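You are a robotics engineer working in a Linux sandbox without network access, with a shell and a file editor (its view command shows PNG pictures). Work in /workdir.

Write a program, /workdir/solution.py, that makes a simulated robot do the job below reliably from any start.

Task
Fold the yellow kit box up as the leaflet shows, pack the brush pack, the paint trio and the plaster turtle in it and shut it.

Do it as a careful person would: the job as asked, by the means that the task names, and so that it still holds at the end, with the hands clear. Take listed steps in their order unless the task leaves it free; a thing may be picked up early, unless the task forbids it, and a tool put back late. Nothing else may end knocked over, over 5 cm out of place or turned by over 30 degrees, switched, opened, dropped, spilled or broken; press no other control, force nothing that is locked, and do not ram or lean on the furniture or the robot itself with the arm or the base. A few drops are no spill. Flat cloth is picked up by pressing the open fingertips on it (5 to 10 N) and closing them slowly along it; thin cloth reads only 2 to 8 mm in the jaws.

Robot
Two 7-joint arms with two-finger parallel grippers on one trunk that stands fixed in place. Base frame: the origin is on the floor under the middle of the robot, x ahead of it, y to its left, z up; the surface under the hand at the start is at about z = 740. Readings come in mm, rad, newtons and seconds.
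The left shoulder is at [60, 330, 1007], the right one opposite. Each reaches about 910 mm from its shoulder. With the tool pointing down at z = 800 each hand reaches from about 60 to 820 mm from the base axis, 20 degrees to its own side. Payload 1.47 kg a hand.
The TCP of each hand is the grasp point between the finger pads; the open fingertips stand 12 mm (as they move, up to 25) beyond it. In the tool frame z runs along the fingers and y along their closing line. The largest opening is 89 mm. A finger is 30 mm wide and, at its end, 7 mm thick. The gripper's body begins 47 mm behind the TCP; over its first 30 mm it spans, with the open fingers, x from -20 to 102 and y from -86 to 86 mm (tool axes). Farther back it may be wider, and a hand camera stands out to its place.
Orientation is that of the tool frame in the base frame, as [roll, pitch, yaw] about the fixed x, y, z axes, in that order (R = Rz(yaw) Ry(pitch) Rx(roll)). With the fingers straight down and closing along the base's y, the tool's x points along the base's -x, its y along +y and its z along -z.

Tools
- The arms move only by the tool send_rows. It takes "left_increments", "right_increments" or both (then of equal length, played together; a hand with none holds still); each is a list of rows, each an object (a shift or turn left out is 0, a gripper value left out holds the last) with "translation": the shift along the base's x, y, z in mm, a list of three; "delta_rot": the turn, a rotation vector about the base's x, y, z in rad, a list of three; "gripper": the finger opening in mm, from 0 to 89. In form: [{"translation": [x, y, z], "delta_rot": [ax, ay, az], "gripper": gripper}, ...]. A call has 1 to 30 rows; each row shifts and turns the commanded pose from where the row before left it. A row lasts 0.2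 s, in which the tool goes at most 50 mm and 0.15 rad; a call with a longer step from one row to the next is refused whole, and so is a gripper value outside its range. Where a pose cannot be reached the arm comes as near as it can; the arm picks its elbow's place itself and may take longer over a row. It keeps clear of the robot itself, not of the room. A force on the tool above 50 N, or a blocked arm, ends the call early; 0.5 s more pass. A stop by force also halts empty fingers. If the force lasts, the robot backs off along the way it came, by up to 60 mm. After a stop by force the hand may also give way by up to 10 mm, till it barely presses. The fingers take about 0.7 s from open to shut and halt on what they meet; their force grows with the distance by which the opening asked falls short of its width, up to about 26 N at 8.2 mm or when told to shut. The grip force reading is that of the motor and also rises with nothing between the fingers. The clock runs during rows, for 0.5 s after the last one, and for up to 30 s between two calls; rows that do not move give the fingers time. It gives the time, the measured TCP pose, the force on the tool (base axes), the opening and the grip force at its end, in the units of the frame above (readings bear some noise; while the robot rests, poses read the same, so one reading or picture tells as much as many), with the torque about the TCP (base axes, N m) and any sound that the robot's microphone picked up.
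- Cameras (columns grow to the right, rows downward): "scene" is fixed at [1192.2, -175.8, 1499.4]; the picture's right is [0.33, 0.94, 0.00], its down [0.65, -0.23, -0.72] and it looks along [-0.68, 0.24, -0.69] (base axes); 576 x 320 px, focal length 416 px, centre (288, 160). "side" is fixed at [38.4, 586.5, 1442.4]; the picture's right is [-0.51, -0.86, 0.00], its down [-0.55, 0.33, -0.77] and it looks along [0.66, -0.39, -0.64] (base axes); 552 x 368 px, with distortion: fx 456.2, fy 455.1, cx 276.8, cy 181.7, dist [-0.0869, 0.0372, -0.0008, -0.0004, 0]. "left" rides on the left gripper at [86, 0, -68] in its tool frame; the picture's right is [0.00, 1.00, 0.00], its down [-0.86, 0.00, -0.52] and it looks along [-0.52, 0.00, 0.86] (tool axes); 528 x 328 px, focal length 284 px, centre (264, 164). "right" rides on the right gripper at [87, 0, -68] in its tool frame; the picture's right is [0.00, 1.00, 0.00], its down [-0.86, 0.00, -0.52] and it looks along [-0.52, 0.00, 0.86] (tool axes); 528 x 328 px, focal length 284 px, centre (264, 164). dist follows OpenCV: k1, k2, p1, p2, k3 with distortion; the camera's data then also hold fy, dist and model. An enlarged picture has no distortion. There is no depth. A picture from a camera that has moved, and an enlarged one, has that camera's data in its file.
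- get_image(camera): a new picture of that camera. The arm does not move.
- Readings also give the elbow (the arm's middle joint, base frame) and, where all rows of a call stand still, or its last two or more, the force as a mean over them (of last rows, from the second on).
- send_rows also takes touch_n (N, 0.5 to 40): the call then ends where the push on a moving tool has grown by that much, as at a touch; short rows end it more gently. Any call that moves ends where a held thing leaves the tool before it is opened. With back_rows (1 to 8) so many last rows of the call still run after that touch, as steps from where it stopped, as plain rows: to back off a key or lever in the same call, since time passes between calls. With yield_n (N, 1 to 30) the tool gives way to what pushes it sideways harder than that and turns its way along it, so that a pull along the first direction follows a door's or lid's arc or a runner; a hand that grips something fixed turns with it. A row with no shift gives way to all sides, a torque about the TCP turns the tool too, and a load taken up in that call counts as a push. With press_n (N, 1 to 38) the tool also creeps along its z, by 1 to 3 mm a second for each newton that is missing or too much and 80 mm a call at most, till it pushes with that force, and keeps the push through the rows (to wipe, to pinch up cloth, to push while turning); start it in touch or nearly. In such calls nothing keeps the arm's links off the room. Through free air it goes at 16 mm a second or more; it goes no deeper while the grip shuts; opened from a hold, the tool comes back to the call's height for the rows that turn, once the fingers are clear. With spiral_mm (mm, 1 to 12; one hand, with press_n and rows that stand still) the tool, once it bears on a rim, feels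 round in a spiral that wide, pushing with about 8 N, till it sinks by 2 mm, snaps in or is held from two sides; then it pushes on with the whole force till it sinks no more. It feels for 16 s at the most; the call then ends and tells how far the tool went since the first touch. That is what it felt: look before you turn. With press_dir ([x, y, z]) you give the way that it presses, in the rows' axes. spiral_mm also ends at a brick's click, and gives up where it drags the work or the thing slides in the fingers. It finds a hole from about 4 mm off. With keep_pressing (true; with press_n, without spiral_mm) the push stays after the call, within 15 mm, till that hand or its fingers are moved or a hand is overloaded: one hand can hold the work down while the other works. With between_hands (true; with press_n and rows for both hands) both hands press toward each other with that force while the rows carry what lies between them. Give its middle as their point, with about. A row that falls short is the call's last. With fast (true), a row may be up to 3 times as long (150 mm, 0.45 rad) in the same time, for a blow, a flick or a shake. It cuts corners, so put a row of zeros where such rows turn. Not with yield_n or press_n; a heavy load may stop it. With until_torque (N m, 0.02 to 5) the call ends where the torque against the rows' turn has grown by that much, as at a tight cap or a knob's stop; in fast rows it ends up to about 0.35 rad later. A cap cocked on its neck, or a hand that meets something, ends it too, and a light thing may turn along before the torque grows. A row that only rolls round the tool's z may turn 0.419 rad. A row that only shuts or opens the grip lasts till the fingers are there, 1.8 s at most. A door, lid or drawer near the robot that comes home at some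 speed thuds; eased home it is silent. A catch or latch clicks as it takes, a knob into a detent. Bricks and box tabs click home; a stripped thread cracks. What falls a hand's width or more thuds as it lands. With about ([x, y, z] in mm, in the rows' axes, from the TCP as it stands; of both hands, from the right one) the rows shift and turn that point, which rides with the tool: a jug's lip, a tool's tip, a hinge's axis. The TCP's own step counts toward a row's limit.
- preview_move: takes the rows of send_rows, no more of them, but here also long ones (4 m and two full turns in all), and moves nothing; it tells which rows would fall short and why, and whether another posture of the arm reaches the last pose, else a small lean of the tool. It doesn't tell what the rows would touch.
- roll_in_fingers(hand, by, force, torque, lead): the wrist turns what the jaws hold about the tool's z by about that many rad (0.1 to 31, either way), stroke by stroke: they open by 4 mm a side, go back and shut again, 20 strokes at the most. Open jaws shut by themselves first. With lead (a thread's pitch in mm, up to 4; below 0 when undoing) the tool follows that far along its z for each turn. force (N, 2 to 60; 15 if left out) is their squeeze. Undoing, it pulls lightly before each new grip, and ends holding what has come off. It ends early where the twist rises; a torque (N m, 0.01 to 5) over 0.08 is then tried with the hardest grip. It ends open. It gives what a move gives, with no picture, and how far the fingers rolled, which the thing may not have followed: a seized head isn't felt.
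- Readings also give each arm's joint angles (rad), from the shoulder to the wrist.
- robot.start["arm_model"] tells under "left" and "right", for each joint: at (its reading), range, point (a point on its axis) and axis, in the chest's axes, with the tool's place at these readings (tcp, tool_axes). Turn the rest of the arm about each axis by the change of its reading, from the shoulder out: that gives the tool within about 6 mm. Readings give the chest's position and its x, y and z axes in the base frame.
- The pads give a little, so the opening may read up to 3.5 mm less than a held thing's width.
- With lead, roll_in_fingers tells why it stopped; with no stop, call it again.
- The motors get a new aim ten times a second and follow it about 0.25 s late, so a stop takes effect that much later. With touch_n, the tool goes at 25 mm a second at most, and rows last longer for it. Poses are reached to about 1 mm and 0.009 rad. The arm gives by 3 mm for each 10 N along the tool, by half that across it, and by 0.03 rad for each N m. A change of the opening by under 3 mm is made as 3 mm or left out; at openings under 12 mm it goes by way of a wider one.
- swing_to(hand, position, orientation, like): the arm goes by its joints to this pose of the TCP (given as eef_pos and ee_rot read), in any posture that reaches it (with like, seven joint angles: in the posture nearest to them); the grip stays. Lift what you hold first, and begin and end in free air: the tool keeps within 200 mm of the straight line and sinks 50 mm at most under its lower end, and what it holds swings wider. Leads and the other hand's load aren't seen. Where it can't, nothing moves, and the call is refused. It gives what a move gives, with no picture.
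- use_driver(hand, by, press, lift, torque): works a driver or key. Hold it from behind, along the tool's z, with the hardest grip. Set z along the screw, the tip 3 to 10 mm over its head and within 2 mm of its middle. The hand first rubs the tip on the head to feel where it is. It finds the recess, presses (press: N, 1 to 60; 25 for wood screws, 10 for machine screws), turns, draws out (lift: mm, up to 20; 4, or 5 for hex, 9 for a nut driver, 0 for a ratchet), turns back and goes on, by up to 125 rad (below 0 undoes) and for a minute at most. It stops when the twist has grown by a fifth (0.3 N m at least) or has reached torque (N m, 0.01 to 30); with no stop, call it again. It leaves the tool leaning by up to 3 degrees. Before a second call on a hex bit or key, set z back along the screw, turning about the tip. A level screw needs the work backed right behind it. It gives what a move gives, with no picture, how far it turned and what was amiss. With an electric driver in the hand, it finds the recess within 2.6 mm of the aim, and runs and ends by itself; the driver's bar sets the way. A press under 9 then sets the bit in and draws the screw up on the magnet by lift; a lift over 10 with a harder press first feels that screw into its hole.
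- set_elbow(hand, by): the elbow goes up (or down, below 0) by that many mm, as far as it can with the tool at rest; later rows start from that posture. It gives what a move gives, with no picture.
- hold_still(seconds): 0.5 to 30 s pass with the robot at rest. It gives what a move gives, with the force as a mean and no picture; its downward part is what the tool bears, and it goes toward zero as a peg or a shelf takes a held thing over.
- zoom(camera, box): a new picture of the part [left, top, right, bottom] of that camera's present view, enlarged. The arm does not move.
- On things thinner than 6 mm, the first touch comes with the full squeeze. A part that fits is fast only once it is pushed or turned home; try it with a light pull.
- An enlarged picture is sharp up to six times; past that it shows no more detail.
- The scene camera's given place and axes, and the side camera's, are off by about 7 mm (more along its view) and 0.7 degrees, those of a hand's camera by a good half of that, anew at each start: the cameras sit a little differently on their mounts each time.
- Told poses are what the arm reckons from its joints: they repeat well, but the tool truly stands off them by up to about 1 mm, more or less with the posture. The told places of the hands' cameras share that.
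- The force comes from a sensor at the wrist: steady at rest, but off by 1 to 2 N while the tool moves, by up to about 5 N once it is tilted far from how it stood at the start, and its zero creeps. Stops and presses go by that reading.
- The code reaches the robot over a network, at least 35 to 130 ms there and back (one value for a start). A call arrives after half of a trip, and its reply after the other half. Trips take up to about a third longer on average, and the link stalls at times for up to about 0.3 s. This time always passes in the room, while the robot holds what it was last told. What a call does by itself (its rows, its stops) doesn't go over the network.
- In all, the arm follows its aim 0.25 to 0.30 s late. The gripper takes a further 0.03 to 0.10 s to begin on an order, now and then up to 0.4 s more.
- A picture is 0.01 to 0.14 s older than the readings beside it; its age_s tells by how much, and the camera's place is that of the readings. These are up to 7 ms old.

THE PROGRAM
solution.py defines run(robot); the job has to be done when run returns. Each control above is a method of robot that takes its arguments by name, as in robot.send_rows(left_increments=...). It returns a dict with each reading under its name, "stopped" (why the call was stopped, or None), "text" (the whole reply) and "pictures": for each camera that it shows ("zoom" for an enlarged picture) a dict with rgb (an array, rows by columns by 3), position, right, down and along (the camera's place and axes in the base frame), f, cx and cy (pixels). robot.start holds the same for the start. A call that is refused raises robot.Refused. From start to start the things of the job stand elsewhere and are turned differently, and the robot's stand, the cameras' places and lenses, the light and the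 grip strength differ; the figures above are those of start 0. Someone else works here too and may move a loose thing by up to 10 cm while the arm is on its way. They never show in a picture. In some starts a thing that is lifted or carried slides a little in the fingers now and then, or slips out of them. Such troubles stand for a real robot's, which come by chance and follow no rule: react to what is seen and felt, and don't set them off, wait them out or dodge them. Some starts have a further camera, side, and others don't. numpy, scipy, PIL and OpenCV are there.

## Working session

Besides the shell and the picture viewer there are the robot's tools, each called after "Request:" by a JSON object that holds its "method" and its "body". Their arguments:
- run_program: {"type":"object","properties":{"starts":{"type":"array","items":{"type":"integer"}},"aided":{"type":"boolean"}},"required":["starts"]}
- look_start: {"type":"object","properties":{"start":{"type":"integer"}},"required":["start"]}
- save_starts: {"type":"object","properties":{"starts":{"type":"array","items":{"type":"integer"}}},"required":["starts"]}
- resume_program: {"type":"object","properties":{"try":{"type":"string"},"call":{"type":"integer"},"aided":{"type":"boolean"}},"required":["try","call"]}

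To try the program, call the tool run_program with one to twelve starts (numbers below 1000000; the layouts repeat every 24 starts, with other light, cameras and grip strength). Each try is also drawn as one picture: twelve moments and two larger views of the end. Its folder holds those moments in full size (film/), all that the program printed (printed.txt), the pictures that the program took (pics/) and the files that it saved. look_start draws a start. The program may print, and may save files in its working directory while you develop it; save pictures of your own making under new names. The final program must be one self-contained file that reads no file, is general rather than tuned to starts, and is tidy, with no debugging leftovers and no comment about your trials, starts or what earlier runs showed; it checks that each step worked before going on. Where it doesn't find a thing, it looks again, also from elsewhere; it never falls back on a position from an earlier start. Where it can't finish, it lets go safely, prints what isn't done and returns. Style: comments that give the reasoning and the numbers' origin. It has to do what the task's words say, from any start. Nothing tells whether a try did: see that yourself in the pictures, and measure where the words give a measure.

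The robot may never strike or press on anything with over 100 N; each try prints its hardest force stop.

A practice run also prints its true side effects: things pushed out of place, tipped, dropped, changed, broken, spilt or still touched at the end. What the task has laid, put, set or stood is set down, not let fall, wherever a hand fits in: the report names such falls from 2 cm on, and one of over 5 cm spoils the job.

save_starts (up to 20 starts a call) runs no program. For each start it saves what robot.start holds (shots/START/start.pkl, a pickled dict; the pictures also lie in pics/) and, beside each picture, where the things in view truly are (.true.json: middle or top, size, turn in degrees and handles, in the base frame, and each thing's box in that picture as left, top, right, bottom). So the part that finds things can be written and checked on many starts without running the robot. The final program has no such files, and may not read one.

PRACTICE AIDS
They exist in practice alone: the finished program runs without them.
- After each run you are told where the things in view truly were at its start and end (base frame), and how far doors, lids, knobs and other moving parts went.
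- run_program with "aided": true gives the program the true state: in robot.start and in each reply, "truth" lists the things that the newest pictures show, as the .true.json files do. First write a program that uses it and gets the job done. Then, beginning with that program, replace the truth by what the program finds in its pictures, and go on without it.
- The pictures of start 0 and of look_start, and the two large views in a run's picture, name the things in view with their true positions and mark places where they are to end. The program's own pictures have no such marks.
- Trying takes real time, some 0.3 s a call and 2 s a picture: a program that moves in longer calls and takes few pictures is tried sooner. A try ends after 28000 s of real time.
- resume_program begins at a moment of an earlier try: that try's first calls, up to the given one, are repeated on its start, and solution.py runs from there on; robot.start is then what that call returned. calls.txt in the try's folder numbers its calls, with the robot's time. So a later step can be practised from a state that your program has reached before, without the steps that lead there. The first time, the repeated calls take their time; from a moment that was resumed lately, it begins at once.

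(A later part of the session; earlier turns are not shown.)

```bash
cd /workdir && cat p_move.py p_see.py
```

```text
"""Fold the yellow kit box as its leaflet shows, pack the three things in it and shut it.

The blank is first slid square before the robot, with its lid toward it. From then on one hand holds the work
while the other folds. Folded card springs back, so each crease is bent well past the angle that it is to keep.
After each fold a model of the blank is fitted to a picture of a hand's camera: that tells where the box now
stands and whether the fold has stayed.

Units are mm, degrees and newtons. In the box's frame X runs from the middle of its floor to the front wall, away
from the robot, Y runs to the robot's left and Z is the height over the table. Moves on the right are the mirror
images of those on the left.
"""
import re
from contextlib import suppress

import cv2
import numpy as np
from scipy.optimize import least_squares
from scipy.spatial.transform import Rotation as Rot

LEFT, RIGHT = 1, -1
NAME = {LEFT: 'left', RIGHT: 'right'}
SHOULDER = {s: np.array([60., s * 330]) for s in NAME}
TABLE = 740.
CARD = 1.8  # the card's thickness


class Trouble(Exception):
    """A step could not be done."""


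def cos(a):
    return np.cos(np.radians(a))


def sin(a):
    return np.sin(np.radians(a))


def wrap(a):
    return (a + 180) % 360 - 180


def turned(v, a):
    return np.asarray(v, float) @ np.array([[cos(a), sin(a)], [-sin(a), cos(a)]])


def unit(v):
    return v / np.linalg.norm(v)


# ---------------------------------------------------------------------------------------------------- moving
#
# Folding is done with the fingertips, not with the TCP, so a way point is [x, y, z, az, lean x, lean y, g, pad]:
#   x, y, z  the place of the fingertips;
#   az       the heading of the hand's camera; at 0 it is ahead of the hand and the fingers close along y;
#   lean     the way in which the hand leans from upright, as a level vector whose length is the angle;
#   g        the opening;
#   pad      0 to place the point between the fingertips, 1 or -1 to place the one or the other pad.
UP = np.eye(8)[2]


def fingertip(g):
    """How far the fingertips stand beyond the TCP: they swing on 55 mm links, from 12 mm when open to 25 mm."""
    return np.sqrt(55 ** 2 - (g / 2 - 9) ** 2) - 29.8


def tip_offset(way):
    return [0, way[7] * way[6] / 2, fingertip(way[6])]


def tcp_of(way):
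    R = Rot.from_rotvec(np.radians([-way[5], way[4], 0])) * Rot.from_euler('xz', [180, way[3]], degrees=True)
    return way[:3] - R.apply(tip_offset(way)), R


def within_reach(s, way):
    """Lean the hand back toward its shoulder where it must: upright it reaches 720 mm, and 4.6 mm more a degree."""
    out = way[:2] - SHOULDER[s]
    needed = min((np.linalg.norm(out) - 705 + .25 * max(way[2] - TABLE - 70, 0)) / 4.6, 25)
    way[4:6] -= unit(out) * max(needed + way[4:6] @ unit(out), 0)
    return way


class Frame:
    """A place and a heading on the table."""

    def __init__(self, x=0., y=0., yaw=0.):
        self.xy, self.yaw = np.array([x, y], float), float(yaw)

    @property
    def pose(self):
        return np.r_[self.xy, self.yaw]

    def out(self, p):
        return self.xy + turned(p, self.yaw)

    def into(self, p):
        return turned(p - self.xy, -self.yaw)

    def way(self, s, X, Y, Z, az=0, lean=(0, 0), g=0, pad=0):
        """A way point, given for the left hand in this frame, for hand s in the base frame."""
        return np.array([*self.out([X, s * Y]), TABLE + Z, s * az + self.yaw,
                         *turned([lean[0], s * lean[1]], self.yaw), g, s * pad])


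ROOM = Frame()


class Arms:
    """Takes the hands along way points. `at` holds each hand's last way point, `aim` its commanded TCP pose."""

    def __init__(self, robot):
        self.robot, self.now = robot, robot.start
        self.at, self.aim, self.heard, self.amiss = {}, {}, '', ''
        for s in NAME:
            self.at[s] = np.array([0, 0, 0, s * 45, 0, 0, self.read(s, 'grip_width'), 0.])
            self.resync(s)

    def read(self, s, what):
        return np.asarray(self.now[f'{NAME[s]}_{what}'], float)

    def pose(self, s):
        return self.read(s, 'eef_pos'), Rot.from_euler('xyz', self.read(s, 'ee_rot'))

    def measured(self, s):
        """The way point at which the hand truly stands."""
        p, R = self.pose(s)
        way = self.at[s].copy()
        up = -R.apply([0, 0, 1])
        way[4:6] = up[:2] * np.degrees(np.arccos(np.clip(up[2], -1, 1))) / max(np.hypot(*up[:2]), 1e-9)
        x = (Rot.from_rotvec(np.radians([way[5], -way[4], 0])) * R).apply([1, 0, 0])
        way[3] += wrap(np.degrees(np.arctan2(x[1], x[0])) - way[3])
        way[:3] = p + R.apply(tip_offset(way))
        return way

    def resync(self, s):
        self.at[s], self.aim[s] = self.measured(s), self.pose(s)
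        self.at[s][6] += 1e-6  # a stop may have halted the fingers: this has the next row order the opening anew

    def take(self, reply):
        self.now = reply
        self.heard += reply.get('heard', '')
        self.amiss = reply['stopped'] or '; '.join(f'{key}: {value}' for key, value in reply.items() if 'reach' in key)

    def send(self, rows, **options):
        self.take(self.robot.send_rows(**{NAME[s] + '_increments': rows[s] for s in rows}, **options))

    def wait(self, seconds):
        self.take(self.robot.hold_still(seconds=seconds))

    def row(self, s, way):
        p, R = tcp_of(way)
        row = {'translation': (p - self.aim[s][0]).tolist(), 'delta_rot': (R * self.aim[s][1].inv()).as_rotvec().tolist()}
        if way[6] != self.at[s][6]:
            row['gripper'] = round(float(way[6]), 2)
        self.at[s], self.aim[s] = way, (p, R)
        return row

    def tracks(self, paths, step):
        """Cut the paths into rows of `step` mm and 8 degrees at most; a row may have 50 mm and 8.6 degrees."""
        def fine(ways):
            poses = [tcp_of(way) for way in ways]
            return np.abs(ways[1, 3:6] - ways[0, 3:6]).max() < 30 and all(
                np.linalg.norm(q[0] - p[0]) <= step + .01 and np.degrees((q[1] * p[1].inv()).magnitude()) <= 8.01
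                for p, q in zip(poses, poses[1:]))
        tracks = {s: [self.at[s]] for s in paths}
        for ways in zip(*paths.values()):
            cuts, n = None, 0
            while cuts is None or not all(map(fine, cuts)):
                n += 1
                cuts = [np.linspace(tracks[s][-1], way, n + 1) for s, way in zip(paths, ways)]
            for s, cut in zip(paths, cuts):
                tracks[s] += list(cut[1:])
        return {s: track[1:] for s, track in tracks.items()}

    def go(self, paths, step=45, carrying=False, **options):
        """Play paths of equal length for one hand or both; False if they were cut short, with the reason in `amiss`."""
        tracks = self.tracks(paths, step)
        count = len(next(iter(tracks.values())))
        for done in range(0, count, 30):
            try:
                self.send({s: [self.row(s, way) for way in track[done:done + 30]] for s, track in tracks.items()}, **options)
            except self.robot.Refused:
                for s in paths:
                    self.resync(s)
                raise
            if self.amiss:
                # A stop sets the commanded poses of both hands to the measured ones.
                for s in NAME if self.now['stopped'] else paths:
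                    self.resync(s)
                if carrying or 'held thing' not in self.amiss:
                    return False
                # Card that slides off the fingers counts as a lost load: go on with the row that was broken off.
                done += max(int(re.search(r'row (\d+)', self.amiss).group(1)) - 1, 1)
                return done >= count or self.go({s: track[done:] for s, track in tracks.items()}, step + 1, **options)
        return True

    def both(self, paths, **options):
        if not self.go(paths, **options):
            raise Trouble(f'a move was cut short ({self.amiss})')

    def move(self, s, *ways, **options):
        self.both({s: ways}, **options)

    def grip(self, s, g):
        """Work the fingers with the TCP at rest. They may begin 0.5 s late, but such a row lasts till they are there."""
        self.send({s: [{'gripper': g}]})
        (p, R), way = self.aim[s], self.shifted(s, g=g)
        self.at[s] = np.r_[p + R.apply(tip_offset(way)), way[3:]]

    def swing(self, s, way):
        """Go by the joints into a posture with the elbow up and no joint near its limit."""
        p, R = tcp_of(way)
        self.take(self.robot.swing_to(hand=NAME[s], position=p.tolist(), orientation=R.as_euler('xyz').tolist(),
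                                      like=[0, -.2, 0, 1.9, 0, 1.3, 0]))
        self.at[s], self.aim[s] = way, (p, R)

    def lift_off(self, *sides):
        """End a press. It has shifted the commanded pose, so the hand rises by plain rows and is read again."""
        self.send({s: [{'translation': [0, 0, 12]}] * 2 for s in sides})
        for s in sides:
            self.resync(s)

    def shifted(self, s, dz=0, Z=None, g=None):
        """The hand's way point, raised by dz or brought to height Z, and with opening g."""
        way = self.at[s].copy()
        way[2] = way[2] + dz if Z is None else TABLE + Z
        way[6] = way[6] if g is None else min(g, 89)
        return way


# ---------------------------------------------------------------------------------------------------- shapes

def mirrored(outline, sx, sy):
    return [(sx * X, sy * Y) for X, Y in outline]


def panels():
    """The flat blank, as measured off pictures of it: name -> (parent, a point on the crease, the way out, outline)."""
    def whole(half):
        return half + mirrored(half, 1, -1)[::-1]
    ear = [(54.4, 88.5), (54.4, 131.5), (58, 135.3), (90.5, 135.3), (105, 111), (106.3, 88.5)]
    wing = [(-109.5, 82.5), (-111, 91), (-120, 105), (-134, 118), (-153, 129.4), (-188, 129.4), (-204.2, 82.5)]
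    table = {'base': (None, (0, 0), (1, 0), whole([(-52, 90.8), (52, 90.8)])),
             'front': ('base', (52, 0), (1, 0), whole([(52, 88.5), (107.2, 88.5), (107.2, 10.5), (99, 6)])),
             'back': ('base', (-52, 0), (-1, 0), whole([(-108.2, 88.5), (-52, 88.5)])),
             'lid': ('back', (-108.2, 0), (-1, 0), whole([(-209.6, 82.5), (-108.2, 82.5)])),
             'tuck': ('lid', (-209.6, 0), (-1, 0), whole([(-209.6, 78), (-240, 78), (-252, 73), (-260, 58)]))}
    for s in NAME:
        # A side wall is double: the outer wall, a narrow top, and the inner wall whose tabs lock in the floor.
        for name, parent, Y, outline in (
                ('front ear', 'front', 88.5, ear),
                ('back ear', 'back', 88.5, mirrored(ear, -1, 1)),
                ('wing', 'lid', 82.5, wing),
                ('outer', 'base', 90.8, [(-52, 90.8), (52, 90.8), (52, 146.8), (-52, 146.8)]),
                ('top', ('outer', s), 146.8, [(-49.5, 146.8), (49.5, 146.8), (49.5, 151.7), (-49.5, 151.7)]),
                ('inner', ('top', s), 151.7, [(-49.3, 151.7), (49.3, 151.7), (46.7, 205.3), (-46.7, 205.3)])):
            table[name, s] = parent, (0, s * Y), (0, s), mirrored(outline, 1, s)
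    return table


PANELS = panels()
MIDDLE = np.array([-42., 0.])  # of the smallest circle round the flat blank, which is 226 mm in radius


def folded(angles):
    """The corners of each panel in the box's frame, with the creases at these angles."""
    motions, parts = {None: (np.eye(3), np.array([0, 0, CARD / 2]))}, []
    for name, (parent, crease, out, outline) in PANELS.items():
        R, t = motions[parent]
        bend = cv2.Rodrigues(np.radians(angles.get(name, 0.)) * np.array([out[1], -out[0], 0.]))[0]
        pivot = np.array([*crease, 0.])
        R, t = motions[name] = R @ bend, t + R @ (pivot - bend @ pivot)
        parts.append(np.array(outline) @ R[:, :2].T + t)
    return parts


FLAT = folded({})


def placed(parts, pose):
    R = Rot.from_euler('z', pose[2], degrees=True).as_matrix()
    return [part @ R.T + [pose[0], pose[1], TABLE] for part in parts]


def rim_weights():
    """Points every 5 mm along the panels' edges, with a way along the edge and one across, as weights on the corners."""
    rows, first = [], 0
    total = sum(len(panel[3]) for panel in PANELS.values())
    for *_, outline in PANELS.values():
        corner = np.eye(total)[first:first + len(outline)]
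        first += len(outline)
        for i in range(len(outline)):
            length = np.linalg.norm(np.subtract(outline[i], outline[i - 1]))
            along = (corner[i] - corner[i - 1]) / length
            rows += [[corner[i - 1] + d * along, along, corner[i] - corner.mean(0)] for d in np.arange(3, length - 2.5, 5)]
    return np.swapaxes(rows, 0, 1)


RIM = rim_weights()


def rim(parts):
    """Points on the panels' edges, the edges' directions and the panels' normals."""
    points, along, across = RIM @ np.vstack(parts)
    face = np.cross(along, across)
    return points, along, face / np.linalg.norm(face, axis=1, keepdims=True)


def ring(X, Y, Z, a, b):
    t = np.arange(0, 360, 30)
    return np.c_[X + a * cos(t), Y + b * sin(t), np.full(12, Z)]


def ball(X, Y, Z, a, b, c):
    return np.vstack([ring(X, Y, Z + c * sin(t), a * cos(t), b * cos(t)) for t in (-35, 0, 35, 70)])


# The things as convex parts, each long along its X: a blue pack of 115 x 22 x 16 mm, three joined pots with
# coloured lids, 74 x 22 x 18 mm, and a white turtle of 57 x 48 x 19 mm with its shell, head and legs.
BRUSH, PAINT, TURTLE = 'brush pack', 'paint trio', 'plaster turtle'
SOLIDS = {BRUSH: [np.array([(X, Y, Z) for X in (-57.5, 57.5) for Y in (-11, 11) for Z in (0, 16)])],
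          PAINT: [np.vstack([ring(X, 0, 0, 10, 10), ring(X, 0, 18, 11, 11)]) for X in (-26, 0, 26)],
          TURTLE: [ball(0, 0, 8, 22, 19, 11), ball(27.5, 0, 7, 7.5, 6.5, 6)]
          + [ball(X, Y, 4, 6, 6, 4) for X in (-13, 13) for Y in (-18, 18)]}


# ---------------------------------------------------------------------------------------------------- seeing

class View:
    """A picture of a hand's camera, sorted into colours. `fix` mends the camera's told place (mm) and axes (degrees)."""

    def __init__(self, side, picture, fix):
        self.side, self.picture = side, picture
        self.correct(fix)
        rgb = picture['rgb'].astype(np.float32)
        self.warmth = 2 * rgb[..., 0] - rgb[..., 1] - rgb[..., 2]  # high on the card, in light and in shade
        # Ratios of the channels don't change with the brightness; the bounds leave room for a colour cast.
        R, G, B = cv2.split(cv2.GaussianBlur(rgb, (0, 0), .7) + 4)
        r, b = np.log(R / G), np.log(B / G)
        self.lit, dim = R + G + B > 130, R + G + B > 65
        self.yellow = dim & (b < -.6) & (r > .02) & (r < .55)
        self.table = self.lit & (r + b < -.2) & (r < -.05) & (r > -.5) & (b > -.45) & (b < .02)  # a dull green
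        self.blue = (B > 40) & (b > .35) & (r < -.25)
        self.red = (R > 50) & (r > .65)
        self.green = dim & (r < -.55) & (b < -.25)
        shade = np.median(G[self.table]) if self.table.sum() > 500 else 110
        self.white = (np.abs(r + b) < .3) & (r > -.12) & (r < .2) & (R > 1.1 * shade)
        # What a pixel says for card: 1 if yellow, -1 if table, little if it is something that may hide card.
        self.card = np.float32(1.3 * self.yellow - .7 * self.table - .3 * (self.lit | self.yellow))

    def correct(self, fix):
        axes = np.column_stack([self.picture[key] for key in ('right', 'down', 'along')])
        self.eye = self.picture['position'] + axes @ fix[:3]
        self.axes = axes @ Rot.from_rotvec(np.radians(fix[3:])).as_matrix()
        self.f, self.centre = self.picture['f'], np.array([self.picture['cx'], self.picture['cy']]) - .5

    def project(self, points):
        p = (points - self.eye) @ self.axes
        return self.centre + self.f * p[..., :2] / np.maximum(p[..., 2:], 10)

    def cast(self, pixel, Z):
        ray = self.axes @ np.r_[(pixel - self.centre) / self.f, 1]
        return self.eye + ray * (TABLE + Z - self.eye[2]) / min(ray[2], -1e-6)

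    def silhouette(self, parts):
        mask = np.zeros(self.warmth.shape, np.uint8)
        for part in parts:
            cv2.fillConvexPoly(mask, cv2.convexHull(np.int32(self.project(part) * 16)), 1, shift=4)
        return mask

    def stray(self, parts):
        """The share of the card's place in the picture that shows the bare table."""
        inside = cv2.erode(self.silhouette(parts), np.ones((5, 5))) > 0
        return (inside & self.table).sum() / (inside.sum() + 2000)

    def edges(self, parts, reach):
        """Find the card's outline within `reach` pixels of the model's: (which rim points, the way outward, the pixels)."""
        points, along, _ = rim(parts)
        pixels = self.project(points)
        normal = (self.project(points + along) - pixels)[:, ::-1] * [1, -1]
        normal /= np.linalg.norm(normal, axis=1, keepdims=True) + 1e-9

        def across(image, offsets):
            return sample(image, pixels[:, None] + normal[:, None] * np.asarray(offsets)[..., None])
        covered = across(self.silhouette(parts), [-5, -2.5, 2.5, 5])
        outline = np.abs(covered @ [1, 1, -1, -1]) == 2
        normal *= np.where(covered[:, :2].sum(1) == 2, 1, -1)[:, None]
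        offsets = np.arange(-reach, reach + .1, .5)
        drop = np.nan_to_num(across(self.warmth, offsets - 1) - across(self.warmth, offsets + 1))
        near_peak = np.abs(offsets - offsets[drop.argmax(1), None]) < 2
        weight = np.maximum(drop - .6 * drop.max(1, keepdims=True), 0) * near_peak
        at = weight @ offsets / (weight.sum(1) + 1e-9)
        yellow = across(self.yellow, at[:, None] + [-3, 3])
        good = outline & (drop.max(1) > 40) & (np.abs(at) < reach - .7) & (yellow[:, 0] > .5) & (yellow[:, 1] < .5)
        return good, normal[good], (pixels + normal * at[:, None])[good]


def sample(image, pixels):
    return cv2.remap(image.astype(np.float32), pixels.astype(np.float32), None, cv2.INTER_LINEAR, borderValue=np.nan)


def climb(score, x, steps, rounds):
    """Raise score(x) one number at a time, in steps that are halved from round to round. Gives x and its score."""
    x, best = np.array(x, float), score(x)
    for k in range(rounds):
        for _ in range(8):
            before = best
            for step in np.diag(steps)[np.nonzero(steps)] / 2 ** k:
                for other in (x + step, x - step):
                    value = score(other)
                    if value > best:
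                        x, best = other, value
                        break
            if best == before:
                break
    return x, best


def fit_edges(views, parts_of, x, slack, reaches=(7, 4, 3)):
    """Least squares on the card's outline; x may leave its first value by about `slack`. Gives x and the misfits."""
    first = x
    for reach in reaches:
        parts = parts_of(x)
        found = [view.edges(parts, reach) for view in views]

        def misfit(x):
            points, _, face = rim(parts_of(x))
            gaps = []
            for view, (good, normal, pixels) in zip(views, found):
                # The outline is made by whichever face of the card stands farther out.
                gaps.append(np.maximum(*[((view.project(points[good] + k * CARD * face[good]) - pixels) * normal).sum(1)
                                         for k in (-.5, .5)]))
            gap = np.concatenate(gaps)
            # Big gaps are false edges, and are damped.
            return np.r_[.5 * gap / (1 + (gap / (reach / 4)) ** 2) ** .45, (x - first) / slack]
        fit = least_squares(misfit, x, x_scale=slack, max_nfev=12)
        x = fit.x
    return x, fit.fun[:-len(x)]


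# A plan of the table's top, as far as the arms can reach, in cells of 4 mm.
CELL = 4
XS, YS = np.arange(150., 1100, CELL), np.arange(-700., 700, CELL)
GRID = np.dstack([*np.meshgrid(XS, YS), np.full((len(YS), len(XS)), TABLE)])


def plan(views, colour):
    """The cells that some view shows in this colour."""
    return np.any([sample(getattr(view, colour), view.project(GRID)) > .5 for view in views], axis=0)


def footprint(parts):
    mask = np.zeros(GRID.shape[:2], np.uint8)
    for part in parts:
        cv2.fillConvexPoly(mask, cv2.convexHull(np.int32((part[:, :2] - GRID[0, 0, :2]) / CELL * 16)), 1, shift=4)
    return mask > 0


def stencil(parts, yaw, n):
    """The footprint of the parts, turned by yaw, with n cells on each side of their origin."""
    return np.uint8(footprint(placed(parts, (XS[n], YS[n], yaw)))[:2 * n + 1, :2 * n + 1])


def grown(cells, mm):
    return cv2.distanceTransform(np.uint8(~cells), cv2.DIST_L2, 3) * CELL <= mm


def find_blank(views):
    """The frame of the flat blank, by trying every heading; None unless more than half of it shows."""
    n = 280 // CELL
    evidence = np.pad(np.float32(plan(views, 'yellow')) - plan(views, 'table'), n)
    best, found = .6, None
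    for yaw in range(-180, 180, 3):
        shape = np.float32(stencil(FLAT, yaw, n))
        _, score, _, (column, row) = cv2.minMaxLoc(cv2.matchTemplate(evidence, shape, cv2.TM_CCORR) / shape.sum())
        if score > best:
            best, found = score, Frame(XS[column], YS[row], yaw)
    return found


def find_thing(view, name):
    """Where the thing may lie in this view: a list of (how well its shape fits, up to about 1; its frame)."""
    # The search starts from patches of the thing's own colour and of a likely area (mm2): the brush pack's blue
    # with the print inside it, the red lid at one end of the paint trio, the turtle's white.
    if name == BRUSH:
        outlines = cv2.findContours(np.uint8(view.blue), cv2.RETR_EXTERNAL, cv2.CHAIN_APPROX_SIMPLE)[0]
        seed = cv2.drawContours(np.uint8(view.blue), outlines, -1, 1, cv2.FILLED)
        evidence, least, most = np.float32(seed) - (view.table | view.yellow) * (seed == 0), 700, 7000
    elif name == PAINT:
        seed = view.red
        evidence, least, most = np.float32(2 * (view.red | view.green) + .5 * view.white) - view.table, 50, 900
    else:
        seed = view.white
        evidence, least, most = np.float32(seed) - (view.table | view.yellow), 900, 4000

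    def score(pose):
        return cv2.sumElems(evidence * view.silhouette(placed(SOLIDS[name], pose)))[0]
    *_, stats, centres = cv2.connectedComponentsWithStats(cv2.morphologyEx(np.uint8(seed), cv2.MORPH_CLOSE, np.ones((3, 3))))
    found = []
    for count, centre in zip(stats[1:, cv2.CC_STAT_AREA], centres[1:]):
        spot = view.cast(centre, 12)
        area = count * ((spot - view.eye) @ view.axes[:, 2] / view.f) ** 2
        if not least < area < most or np.linalg.norm(spot - view.eye) > 900:
            continue
        lead = [26 if name == PAINT else 0, 0]
        guesses = [(*(spot[:2] + turned(lead, yaw)), yaw) for yaw in range(0, 180 if name == BRUSH else 360, 15)]
        guesses = sorted((climb(score, pose, [4, 4, 6], 1) for pose in guesses), key=lambda c: -c[1])[:3]
        pose, best = max((climb(score, pose, [2, 2, 4], 3) for pose, _ in guesses), key=lambda c: c[1])
        # A true thing stands by itself, with the table or the card all round it; one printed on the leaflet doesn't.
        shape = view.silhouette(placed(SOLIDS[name], pose))
        around = cv2.dilate(shape, np.ones((15, 15))) > cv2.dilate(shape, np.ones((5, 5)))
        if around.any():
            apart = np.maximum(view.table | view.yellow, .6 * (view.blue | ~view.lit))[around].mean()
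            found.append((best / shape.sum() * apart ** 2, Frame(*pose)))
    return found
```

```bash
cd /workdir && cat p_look.py
```

```text
# Way points from which the two hands' cameras together see the whole work place.
SURVEY = [(470, 280, 330, 0, (-22, 0)), (620, 300, 300, 0, (-40, 0)), (540, 230, 330, 90, (0, -8))]
# About half of what find_thing gives for each thing when it lies clear on the table.
GOOD_FIT = {BRUSH: .5, PAINT: .3, TURTLE: .6}


class Watcher:
    """Keeps track of the table, the box and the things, by the hands' cameras."""

    def __init__(self, robot):
        self.robot, self.arms = robot, Arms(robot)
        self.fix = {s: np.zeros(6) for s in NAME}
        self.free = self.edge = self.foot = None  # the table's free cells; x of its near edge and of the leaflet's foot
        self.box = None
        self.bent, self.locked = {}, {}  # crease -> angle: those that can still move, and those of locked walls
        self.things, self.inside = {}, {}  # name -> frame: in the room, and for what lies in the box, in the box

    def view(self, s):
        return View(s, self.robot.get_image(camera=NAME[s])['pictures'][NAME[s]], self.fix[s])

    def rest(self, *sides):
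        self.arms.both({s: [ROOM.way(s, 430, 380, 230, 0, (0, 20))] for s in sides})

    def survey(self, aside):
        views = []
        for X, Y, *others in SURVEY:
            self.arms.both({s: [ROOM.way(s, X - aside / 2, Y + aside, *others, 89)] for s in NAME})
            views += [self.view(s) for s in NAME]
        return views

    def take_bearings(self):
        for s in NAME:
            self.arms.swing(s, ROOM.way(s, *SURVEY[0], self.arms.at[s][6]))
        for aside in (0, 60, 120):
            views = self.survey(aside)
            self.box = find_blank(views)
            if self.box and self.calibrate(views):
                break
        else:
            raise Trouble('the flat blank was not found')
        for name in SOLIDS:
            if not self.spot(name, views):
                self.search(name)
        self.map_table(views)
        self.note('bearings', self.fix, self.edge, self.foot)

    def calibrate(self, far):
        """Fit the blank's pose together with the cameras' errors of mounting, which are about 4 mm and 0.4 degrees."""
        a, views, middle = self.arms, list(far), Frame(*self.box.out(MIDDLE))
        a.both({s: [ROOM.way(s, 450, 400, 260, 45, (0, 10), 89)] for s in NAME})
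        for s in NAME:
            # Near views with the camera on different sides tell a shifted camera from a turned one.
            for Z, az in ((170, 75), (120, -20)):
                a.move(s, within_reach(s, middle.way(s, 10 * cos(az), 10 * sin(az), Z, az, (-8, 12), 89)))
                views.append(self.view(s))
            a.move(s, ROOM.way(s, 450, 400, 200, 20, (0, 10), 89))

        def parts_of(x):
            self.fix = {LEFT: x[3:9], RIGHT: x[9:]}
            for view in views:
                view.correct(self.fix[view.side])
            return placed(FLAT, x)
        slack = np.r_[30, 30, 10, [4, 4, 4, .4, .4, .4] * 2]
        x = fit_edges(views, parts_of, np.r_[self.box.pose, np.zeros(12)], slack, (12, 7, 4, 3))[0]
        self.box, parts = Frame(*x[:3]), parts_of(x)
        self.note('calibrated', [view.stray(parts) for view in views])
        return all(view.stray(parts) < .02 for view in views)

    def map_table(self, views):
        """Find the table's free part, its near edge and the foot of what stands behind the work."""
        green = plan(views, 'table')
        known = footprint(placed(FLAT, self.box.pose)) | np.any([self.cells(name) for name in SOLIDS], axis=0)
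        self.free = cv2.morphologyEx(np.uint8(green | grown(known, 20)), cv2.MORPH_CLOSE, np.ones((5, 5))) > 0
        # Where something lies on the edge the green begins later, so a low percentile of its beginnings is taken.
        solid = cv2.morphologyEx(np.uint8(green), cv2.MORPH_OPEN, np.ones((3, 3)))
        self.edge = np.percentile(XS[solid[np.abs(YS) < 500].argmax(1)], 35) - CELL / 2
        self.free[:, XS < self.edge] = False
        taken = ~self.free[np.abs(YS) < 240].all(0) & (XS > self.edge + 200)
        self.foot = XS[taken].min(initial=XS[-1])

    def cells(self, name):
        return footprint(placed(SOLIDS[name], self.things[name].pose))

    def in_box(self, place):
        return bool(self.locked) and (np.abs(self.box.into(place.xy)) < [52, 86]).all()

    def put(self, name, place):
        self.things[name] = place
        self.inside.pop(name, None)
        if self.in_box(place):
            self.inside[name] = Frame(*self.box.into(place.xy), place.yaw - self.box.yaw)

    def spot(self, name, views):
        """Take the thing's place from the view that shows it best; False if none does."""
        # In the box a thing lies in the shade and close to others, and there is nothing to mistake it for.
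        found = [(fit, place) for view in views for fit, place in find_thing(view, name)
                 if fit > GOOD_FIT[name] * (.4 if self.in_box(place) else 1)]
        if found:
            self.put(name, max(found, key=lambda f: f[0])[1])
        self.note('spot', name, [(round(f[0], 2), f[1].xy, round(f[1].yaw)) for f in found][:3])
        return bool(found)

    def search(self, name):
        for s in NAME:
            self.arms.move(s, within_reach(s, self.arms.shifted(s, Z=240)))
        if not any(self.spot(name, self.survey(aside)) for aside in (0, 100, -80)):
            raise Trouble(f'the {name} was not found')
        self.rest(*NAME)

    def look_down(self):
        """See the flat blank with both hands; where it isn't as expected, look for it all over the table."""
        for aside in (0, 60, 120):
            above = Frame(*self.box.out(MIDDLE))
            self.arms.both({s: [within_reach(s, above.way(s, 0, 140, 200, 0, (-15, 5), 89))] for s in NAME})
            views = [self.view(s) for s in NAME]
            if self.fit_box(views, enough=150):
                return
            self.box = find_blank(views) or find_blank(self.survey(aside)) or self.box
        raise Trouble('the flat blank was lost from sight')

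    def look_from(self, s, ways, doubtful):
        for way in ways:
            self.arms.move(s, within_reach(s, way))
            view = self.view(s)
            if self.fit_box([view], doubtful):
                return view
        raise Trouble('the box does not look as it should')

    def look(self, s, *doubtful, X=0):
        """See the box from the hand's own side, with the fingertips over the 209 mm of the upright lid and tuck."""
        places = (X, 170, 220), (X + 40, 190, 260), (X - 30, 220, 300)
        self.look_from(s, [self.box.way(s, *place, 90, g=89) for place in places], doubtful)

    def look_in(self, s):
        """See into the box from over its front wall; gives the view."""
        places = (0, 70, 235), (-15, 110, 270), (-30, 40, 310)
        return self.look_from(s, [self.box.way(s, *place, 0, (0, 10), 89) for place in places], ())

    def expect(self, crease, least):
        if self.bent[crease] < least:
            name = crease if isinstance(crease, str) else f'{crease[0]} on the {NAME[crease[1]]}'
            raise Trouble(f'the {name} is bent by {self.bent[crease]:.0f} degrees only')

    def fit_box(self, views, doubtful=(), enough=55):
        """Fit the box's pose and the angles of its bent creases, of which the doubtful ones may stand at any angle.

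        Gives False, and keeps the old belief, unless `enough` points of the outline bear the fit out.
        """
        creases = list({**dict.fromkeys(doubtful), **self.bent})
        first = np.r_[self.box.pose, [self.bent.get(crease, 0) for crease in creases]]
        none, every = np.zeros(len(creases)), np.ones(len(creases))
        some = np.arange(len(creases)) < len(doubtful)

        def parts_of(x):
            return placed(folded({**dict(zip(creases, x[3:])), **self.locked}), x)

        def score(x):
            parts = parts_of(x)
            return sum(cv2.sumElems(view.card * view.silhouette(parts))[0] for view in views) - np.abs(x - first)[3:].sum()

        def settle(x, loose):
            """Match the yellow area, then the edges. Table that shows through the model counts heavily against it."""
            for axis in np.eye(len(x))[3:3 + len(doubtful)]:
                x = max([x] + [x + axis * (t - x @ axis) for t in range(0, 171, 10)], key=score)
            x = climb(score, x, np.r_[4, 4, 2, 16 * loose], 3)[0]
            x, misfit = fit_edges(views, parts_of, x, np.r_[5, 5, 3, 8 * every])
            return (np.abs(misfit) < .3).sum() * (1 - 40 * max(view.stray(parts_of(x)) for view in views)), x

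        def slide(x):
            x = climb(score, x, np.r_[8, 8, 4, none], 2)[0]
            return [settle(x, some), settle(x, every)]
        fits = [settle(first, some)] + slide(first)
        if max(merit for merit, _ in fits) < enough:
            # Someone may have moved it by 10 cm.
            span = range(-120, 121, 20)
            fits += slide(max((first + np.r_[dx, dy, turn, none] for dx in span for dy in span for turn in range(-45, 46, 15)),
                              key=score))
        # A flap that is seen against other card fits at any angle, so it is taken to have moved only on clear evidence.
        merit, x = max(fits, key=lambda fit: fit[0] - .15 * np.abs(fit[1] - first)[3:].sum())
        if merit >= enough:
            self.box, self.bent = Frame(*x[:2], wrap(x[2])), dict(zip(creases, x[3:]))
        self.note('seen', views, first, doubtful, x, [round(f[0]) for f in fits], creases)
        return merit >= enough
```

```bash
cd /workdir && sed -n 1,290p p_fold.py
```

```text
# ---------------------------------------------------------------------------------------------------- folding
#
# A crease that is held at an angle for a few seconds keeps about 0.64 * (angle - 10) degrees. So the long walls
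# go to 154 degrees and the ears and wings to about 160, to stay square, and the tuck to 135, to stay at 77.
# The long creases need about 0.12 N m, far more than the blank's weight gives: it has to be held down.
# The arm is soft: it gives about 0.4 mm/N upward and 0.6 mm/N along its reach, and the two are coupled.

# Pairs of places on the flat blank for two fingertips, far apart and in four directions.
SPOTS = [((0, 125), (0, -125)), ((78, 110), (-162, -103)), ((78, -110), (-162, 103)), ((82, 0), (-232, 0))]


class Folder(Watcher):
    """Sets the box up and shuts it."""

    def __init__(self, robot):
        super().__init__(robot)
        self.holder = None  # how the box is held: ('floor' or 'wall', the hand, its way out)

    def press(self, s, way, force):
        """Press the shut fingers on the card at this way point, and keep pressing till the hand is moved."""
        # The arm gives way outward as it presses; aiming 20 degrees toward the shoulder keeps the card in place.
        push = np.r_[-.36 * unit(way[:2] - SHOULDER[s]), -1]
        self.arms.move(s, way, way + np.r_[force / 4 * push, np.zeros(5)], step=9)
        self.arms.send({s: [{}] * 4}, press_n=force, keep_pressing=True, press_dir=unit(push).tolist())
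        self.note('hold', self.arms.read(s, 'wrist_force'), self.arms.measured(s)[:3] - way[:3])

    def pin(self, s, X, Y, lean=48, via=30, force=26):
        """Pin the blank to the table, leaning far out of the other hand's way. The fingertip is 6.5 mm thick."""
        way = self.box.way(s, X, Y, CARD + 6.5 * sin(lean), 0, (0, lean))
        self.arms.move(s, self.box.way(s, X, Y + 30, via, 0, (0, lean)), way + 9 * UP)
        self.press(s, way, force)

    def hold_floor(self, s):
        """Press on the floor between the raised walls, the knuckles passing in front of the lid."""
        def way(X, Y, Z):
            return self.box.way(s, X, Y, Z, 90, (4, 14))
        if self.holder and self.holder[:2] == ('floor', s):
            return
        self.release()
        self.look(s)
        touch = way(8, 50, CARD + 15 * sin(14))
        self.arms.move(s, way(20, 110, 110), way(12, 55, 75), touch + 9 * UP)
        self.press(s, touch, 26)
        self.holder = 'floor', s, [way(12, 55, 80), self.box.way(s, 30, 170, 120, 60, (0, 25))]

    def hold_wall(self, s, y=0):
        """Grip a locked side wall, leaning forward from under the lid's wing, and slide the box square and to y."""
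        def way(X, Y, Z, g, lean=(34, 0)):
            return self.box.way(s, X, Y, Z, 0, lean, g)
        if self.holder and self.holder[:2] == ('wall', s):
            return
        a, wall = self.arms, 88.3
        self.release()
        if s * self.box.xy[1] < -50:
            self.slide_box(0)  # the wall is beyond this hand's reach
        self.rest(-s)
        self.look(s)
        a.move(s, self.box.way(s, 40, 170, 200, 40, (10, 15), 30), way(45, 150, 110, 30, (30, 15)), way(38, wall, 78, 30),
               *[way(15, wall, 39, g) for g in (30, 15, 0, 0, 0)])
        self.note('wall gripped', a.read(s, 'wrist_force'), a.read(s, 'grip_width'))
        if not 4 < a.read(s, 'grip_width') < 12:
            raise Trouble('the fingers missed the side wall, which is 7 mm thick')
        # A hand that leans forward reaches less far, so the box is drawn a little nearer; then it is pressed down.
        self.box = Frame(max(min(485, self.work_x()), self.edge + 45), y, 0)
        a.move(s, way(15, wall, 39, 0), way(15, wall, 35, 0), step=15)
        self.holder = 'wall', s, [*[way(15, wall, 38, g) for g in (0, 20, 30, 30)], way(36, wall, 66, 30),
                                  way(56, 90, 74, 30, (34, 12)), way(60, 180, 100, 30, (30, 20))]

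    def slide_box(self, y):
        """Slide the locked box to y with the hand on that side, or with the nearer hand if the box stands far out."""
        now = self.box.xy[1]
        self.hold_wall(LEFT if (now if abs(now) > 50 else y - now) > 0 else RIGHT, y)
        self.release()

    def astray(self):
        return max(abs(self.box.xy[0] - self.work_x()), abs(self.box.xy[1])) > 50 or abs(self.box.yaw) > 15

    def release(self):
        if self.holder:
            (how, s, way_out), self.holder = self.holder, None
            if how == 'floor':
                self.arms.lift_off(s)
            self.arms.move(s, *way_out)

    def work_x(self):
        """Where the box is folded: in easy reach, on the table, with room for the hand's camera before the leaflet."""
        return max(min(510, self.foot - 230), self.edge + 55)

    def pivot(self):
        """Where the blank has room to turn."""
        return np.array([min(self.edge + 190, self.foot - 250), 0])

    def align(self):
        """Bring the blank square before the robot, with 20 mm of table before the tuck for a finger to stand on."""
        goal, meant = Frame(max(self.edge + 280, 535), 0, 0), None
        for _ in range(14):
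            self.look_down()
            off = goal.into(self.box.xy)
            if -8 < off[0] < 10 and abs(off[1]) < 25 and abs(self.box.yaw) < 5:
                return
            now = np.r_[self.box.out(MIDDLE), self.box.yaw]
            if abs(now[2]) < 25:
                move = np.r_[goal.out(MIDDLE), 0] - now
            else:
                move = np.r_[self.pivot(), 0] - now
                move[2] *= np.linalg.norm(move[:2]) < 40
            if meant is not None:
                # The arms give and the fingertips creep: allow for what the last stroke fell short by.
                short = np.r_[meant[:2] - now[:2], wrap(meant[2] - now[2])]
                move += np.clip(short, [-10, -10, -5], [10, 10, 5]) * (short * move > 0)
            # In a turn of more than 60 degrees a fingertip could creep off the card.
            self.stroke(now[:2] + move[:2], np.clip(move[2], -60, 60))
            meant = np.r_[self.box.out(MIDDLE), self.box.yaw]
        raise Trouble('the blank does not come square')

    def stroke(self, goal, want):
        """Slide the blank's middle to `goal` with a fingertip of each hand, and turn it by as much of `want` as they can."""
        a, b, choices = self.arms, self.box, []
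        origin, shares = b.out(MIDDLE), np.linspace(0, 1, 9)
        for pair in SPOTS + [pair[::-1] for pair in SPOTS]:
            # The line between the hands stays within 55 degrees of the shoulders' line, or the arms would cross.
            across = b.out(pair[0]) - b.out(pair[1])
            axis = wrap(np.degrees(np.arctan2(across[1], across[0])) - 90)
            turn = np.clip(axis + want, -55, 55) - axis
            lines = np.array([[origin + t * (goal - origin) + turned(spot - MIDDLE, b.yaw + t * turn) for t in shares]
                              for spot in pair])
            overhang = max(self.edge + 15 - lines[..., 0].min(), 0)
            if abs(axis) <= 55:
                choices.append((abs(want - turn) + .05 * max(abs(axis), abs(axis + turn)) + 10 * overhang, turn, lines))
        _, turn, lines = min(choices, key=lambda c: c[0])
        ways = {}
        for s, line in zip((LEFT, RIGHT), lines):
            # Far out the hand leans back. It turns with the card, since a fingertip that twists on it slips easily.
            back = np.clip((np.linalg.norm(line - SHOULDER[s], axis=1).max() - 600) / 7, 0, 25)
            touch = CARD + 13 * sin(back) + 6.5 * sin(15)
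            ways[s] = [Frame(*p, (t - .5) * turn).way(s, 0, 0, touch - 4, 0, (-back, 15)) for p, t in zip(line, shares)]
        a.both({s: [w[0] + 110 * UP, w[0] + 14 * UP] for s, w in ways.items()})
        a.both({s: w[:1] for s, w in ways.items()}, step=9)
        # A stroke that is cut short does no harm: the next look tells how far the blank has come.
        a.go({s: w[:1] * 3 + w[1:] for s, w in ways.items()}, step=11, press_n=8, press_dir=[0, 0, -1])
        a.lift_off(*NAME)
        a.both({s: [a.shifted(s, Z=110)] for s in NAME})
        self.box = Frame(*(goal - turned(MIDDLE, b.yaw + turn)), b.yaw + turn)
        self.note('stroke', turn, self.box.xy, self.box.yaw)

    def pry(self, s, way, L, preload):
        """Lift the free edge of a flat flap of length L by a pad's friction, till its crease keeps it off the table.

        way(r, z, lean, tilt) places the middle of the pad's lower edge, r from the crease and z over the table.
        The pad is pushed `preload` mm against the flap, which gives about 1.3 N a millimetre.
        """
        def corner(r, z):
            # A level pad would ride over the card; tilted, one corner of its 30 mm reaches down to the table.
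            return way(r, z + 14.7 * sin(18), 4, 18)
        a, origin = self.arms, corner(0, 0)[:3]
        outward = corner(1, 0)[:3] - origin
        # The push lifts the hand or presses it down by a third of its length, as it goes away from the shoulder or not.
        rise = preload / 3 * outward[:2] @ unit(origin[:2] - SHOULDER[s])
        a.move(s, corner(L + 6, 90), corner(L + 6, 10))
        a.resync(s)
        # Feel the table beside the flap, then the flap's edge, and follow that edge's arc.
        a.move(s, corner(L + 6, -1.5), step=8)
        low = a.measured(s)[2] - origin[2]
        a.move(s, corner(L + 1, low - 2.5), corner(L + 1 - preload, low - 2.5 - rise), step=4)
        off = np.clip((a.measured(s)[:3] - origin) @ outward - L, -2.5, 2.5)
        self.note('at edge', low, off, a.read(s, 'wrist_force'))
        arc = [(t, L - preload + t / 26) for t in (0, 0, 2, 4, 6, 9, 12, 15, 19, 24, 30, 38, 48, 58)]
        a.move(s, *[corner(off + r * cos(t), r * sin(t) + low - rise - 2 * (t == 0)) for t, r in arc])
        self.note('lifting', a.read(s, 'wrist_force'))
        a.move(s, corner(L * cos(50) + 8, L * sin(58) + 4), corner(L + 10, 34))

    def stand(self, s, way, L, depth):
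        """Push a pried flap up to 78 degrees from underneath, ending with the pad `depth` mm below its edge."""
        arc = [way(L + 8, 4, 4)]
        for t in (12, 20, 30, 40, 50, 60, 70, 78):
            below = 7 + (depth - 7) * max(t - 30, 0) / 48
            lean = min(4 + t / 4, 12)
            arc.append(way((L - 1.5) * cos(t) - below * sin(lean) + sin(t), 1 + L * sin(t) - below * cos(lean), lean))
        self.arms.move(s, *arc)
        self.note('stood', self.arms.read(s, 'wrist_force'))

    def take_flap(self, s, crease, way, L, preload, depth, pinch, X):
        """Raise a flap and pinch it as a handle; pinch(g) places the fingers on it."""
        a = self.arms
        # The pad slips with too little preload and rides over the edge with too much.
        for more in (0, .8, -.7, 1.5, .4, -.3):
            self.look(s, crease, X=X)
            if self.bent[crease] < 18:
                self.pry(s, way, L, preload + more)
            else:
                a.move(s, way(L + 12, 90, 4), way(L + 12, 15, 4))
            self.stand(s, way, L, depth)
            a.move(s, *[pinch(g) for g in (38, 22, 6, 0, 0, 0)])
            self.note('pinched', a.read(s, 'wrist_force'), a.read(s, 'grip_width'))
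            if a.read(s, 'grip_width') > CARD / 2:
                return
            a.move(s, pinch(30), pinch(50), pinch(50) + 70 * UP)
        raise Trouble('a flap does not come up from the table')

    def crease_long_walls(self):
        """Break the creases of the front and back walls, which are too stiff to pry, with the tuck as a handle.

        The blank is lifted by the tuck with the front wall pinned, and then again with a side wall pinned.
        """
        a, s = self.arms, RIGHT

        def tuck(r, z, lean, tilt=0):
            return self.box.way(s, -209.6 - r, 0, z, 90, (-lean, tilt), 60, -1)

        def carry(t, hinge=-52, g=0):
            # All from the hinge to the tuck stands t degrees over the table; the fingertips are 25 mm up the tuck.
            flap, R = 78 + t / 7, 209.6 + hinge
            X = hinge - R * cos(t) - 25 * cos(flap) - 1
            return self.box.way(s, X, 0, 1 + R * sin(t) + 25 * sin(flap), 90, (flap - 90, 0), g, -1)

        def aside(X):
            return self.box.way(LEFT, X, 170, 55, 0, (0, 45))
        a.move(s, self.box.way(s, -110, 200, 200, 45, g=89))
        self.pin(LEFT, -135, 30, lean=40, via=100, force=28)
        self.take_flap(s, 'tuck', tuck, L=50.3, preload=5.8, depth=25, pinch=lambda g: carry(0, g=g), X=-110)
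        a.lift_off(LEFT)
        a.move(LEFT, aside(-110))
        self.box = Frame(self.work_x(), 0, 0)
        a.both({s: [carry(8)], LEFT: [aside(82)]}, step=25)
        # 56 degrees leave the front wall's edge some 20 mm over the table: room for a finger.
        self.pin(LEFT, 82, 45)
        a.move(s, *[carry(t, 52) for t in range(8, 57, 6)])
        a.wait(3)
        self.note('front taut', a.read(s, 'wrist_force'))
        a.move(s, *[carry(t, 52) for t in range(50, 25, -6)])
        a.lift_off(LEFT)
        a.move(LEFT, a.shifted(LEFT, Z=55), aside(82))
        a.both({s: [carry(16, 52), carry(8)], LEFT: [aside(82), aside(0)]}, step=25)
        # 120 degrees leave the back wall and the lid steep enough for the hand to get behind them.
        self.pin(LEFT, 0, 137)
        a.move(s, *[carry(t) for t in range(16, 121, 8)])
        a.wait(4)
        self.note('taut', a.read(s, 'wrist_force'))
        a.move(s, *[carry(t) for t in range(110, 69, -8)], carry(68))
        a.grip(s, 40)
        a.move(s, carry(68, g=40) + 40 * UP)
        a.move(s, a.shifted(s, Z=225))
        self.bent.update(front=22, back=58, lid=0, tuck=5)
        self.look(s, 'back', 'front')
        self.expect('back', 40)
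        self.expect('front', 10)

    def behind(self, s, end, t, r=44, aside=0):
        """The shut fingers' narrow side on the outside of the front (end 1) or back (-1) wall, r from its crease.

        The wall stands at t degrees. The fingers' middle is 15 mm behind that side, and clear of the thumb notch.
        """
        lean = np.clip(50 - t / 2, 10, 10 if end > 0 else 22)
        return self.box.way(s, end * (52 + 15 + r * cos(t)), 30 + aside, r * sin(t) - cos(t) - 1.6, 0, (end * lean, .75 * aside))

    def overbend(self, s, end):
        """Hold a long wall at 154 degrees, making up for what the arm gives."""
        a, t = self.arms, 154
        along = self.behind(s, end, 155)[:3] - self.behind(s, end, 154)[:3]
        for _ in range(3):
            a.move(s, self.behind(s, end, t), step=6)
            missing = (self.behind(s, end, 153)[:3] - a.measured(s)[:3]) @ along / (along @ along)
            self.note('over', missing, a.read(s, 'wrist_force'))
            if missing < 1.5:
                break
            t += min(missing, 3)
        a.wait(5)

    def long_walls(self):
        a, s = self.arms, RIGHT

        def back(*args):
            return self.behind(s, -1, *args)

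        def front(*args):
            return self.behind(s, 1, *args)
        if self.bent:
            self.look(s, 'back', 'front', 'tuck')
        if self.bent.get('back', 0) < 40:
            if self.bent:
                self.align()  # the tuck may hang over the table's edge by now
            self.crease_long_walls()
        else:
            self.pin(LEFT, 0, 137, via=60)
            self.look(s)
        if self.bent['back'] < 82:
            # Round the tuck's end and push high on the lid; further over, slide down to the wall itself.
            a.move(s, back(90, 240), back(55, 275), back(35, 230), back(38, 170), back(45, 142))
```

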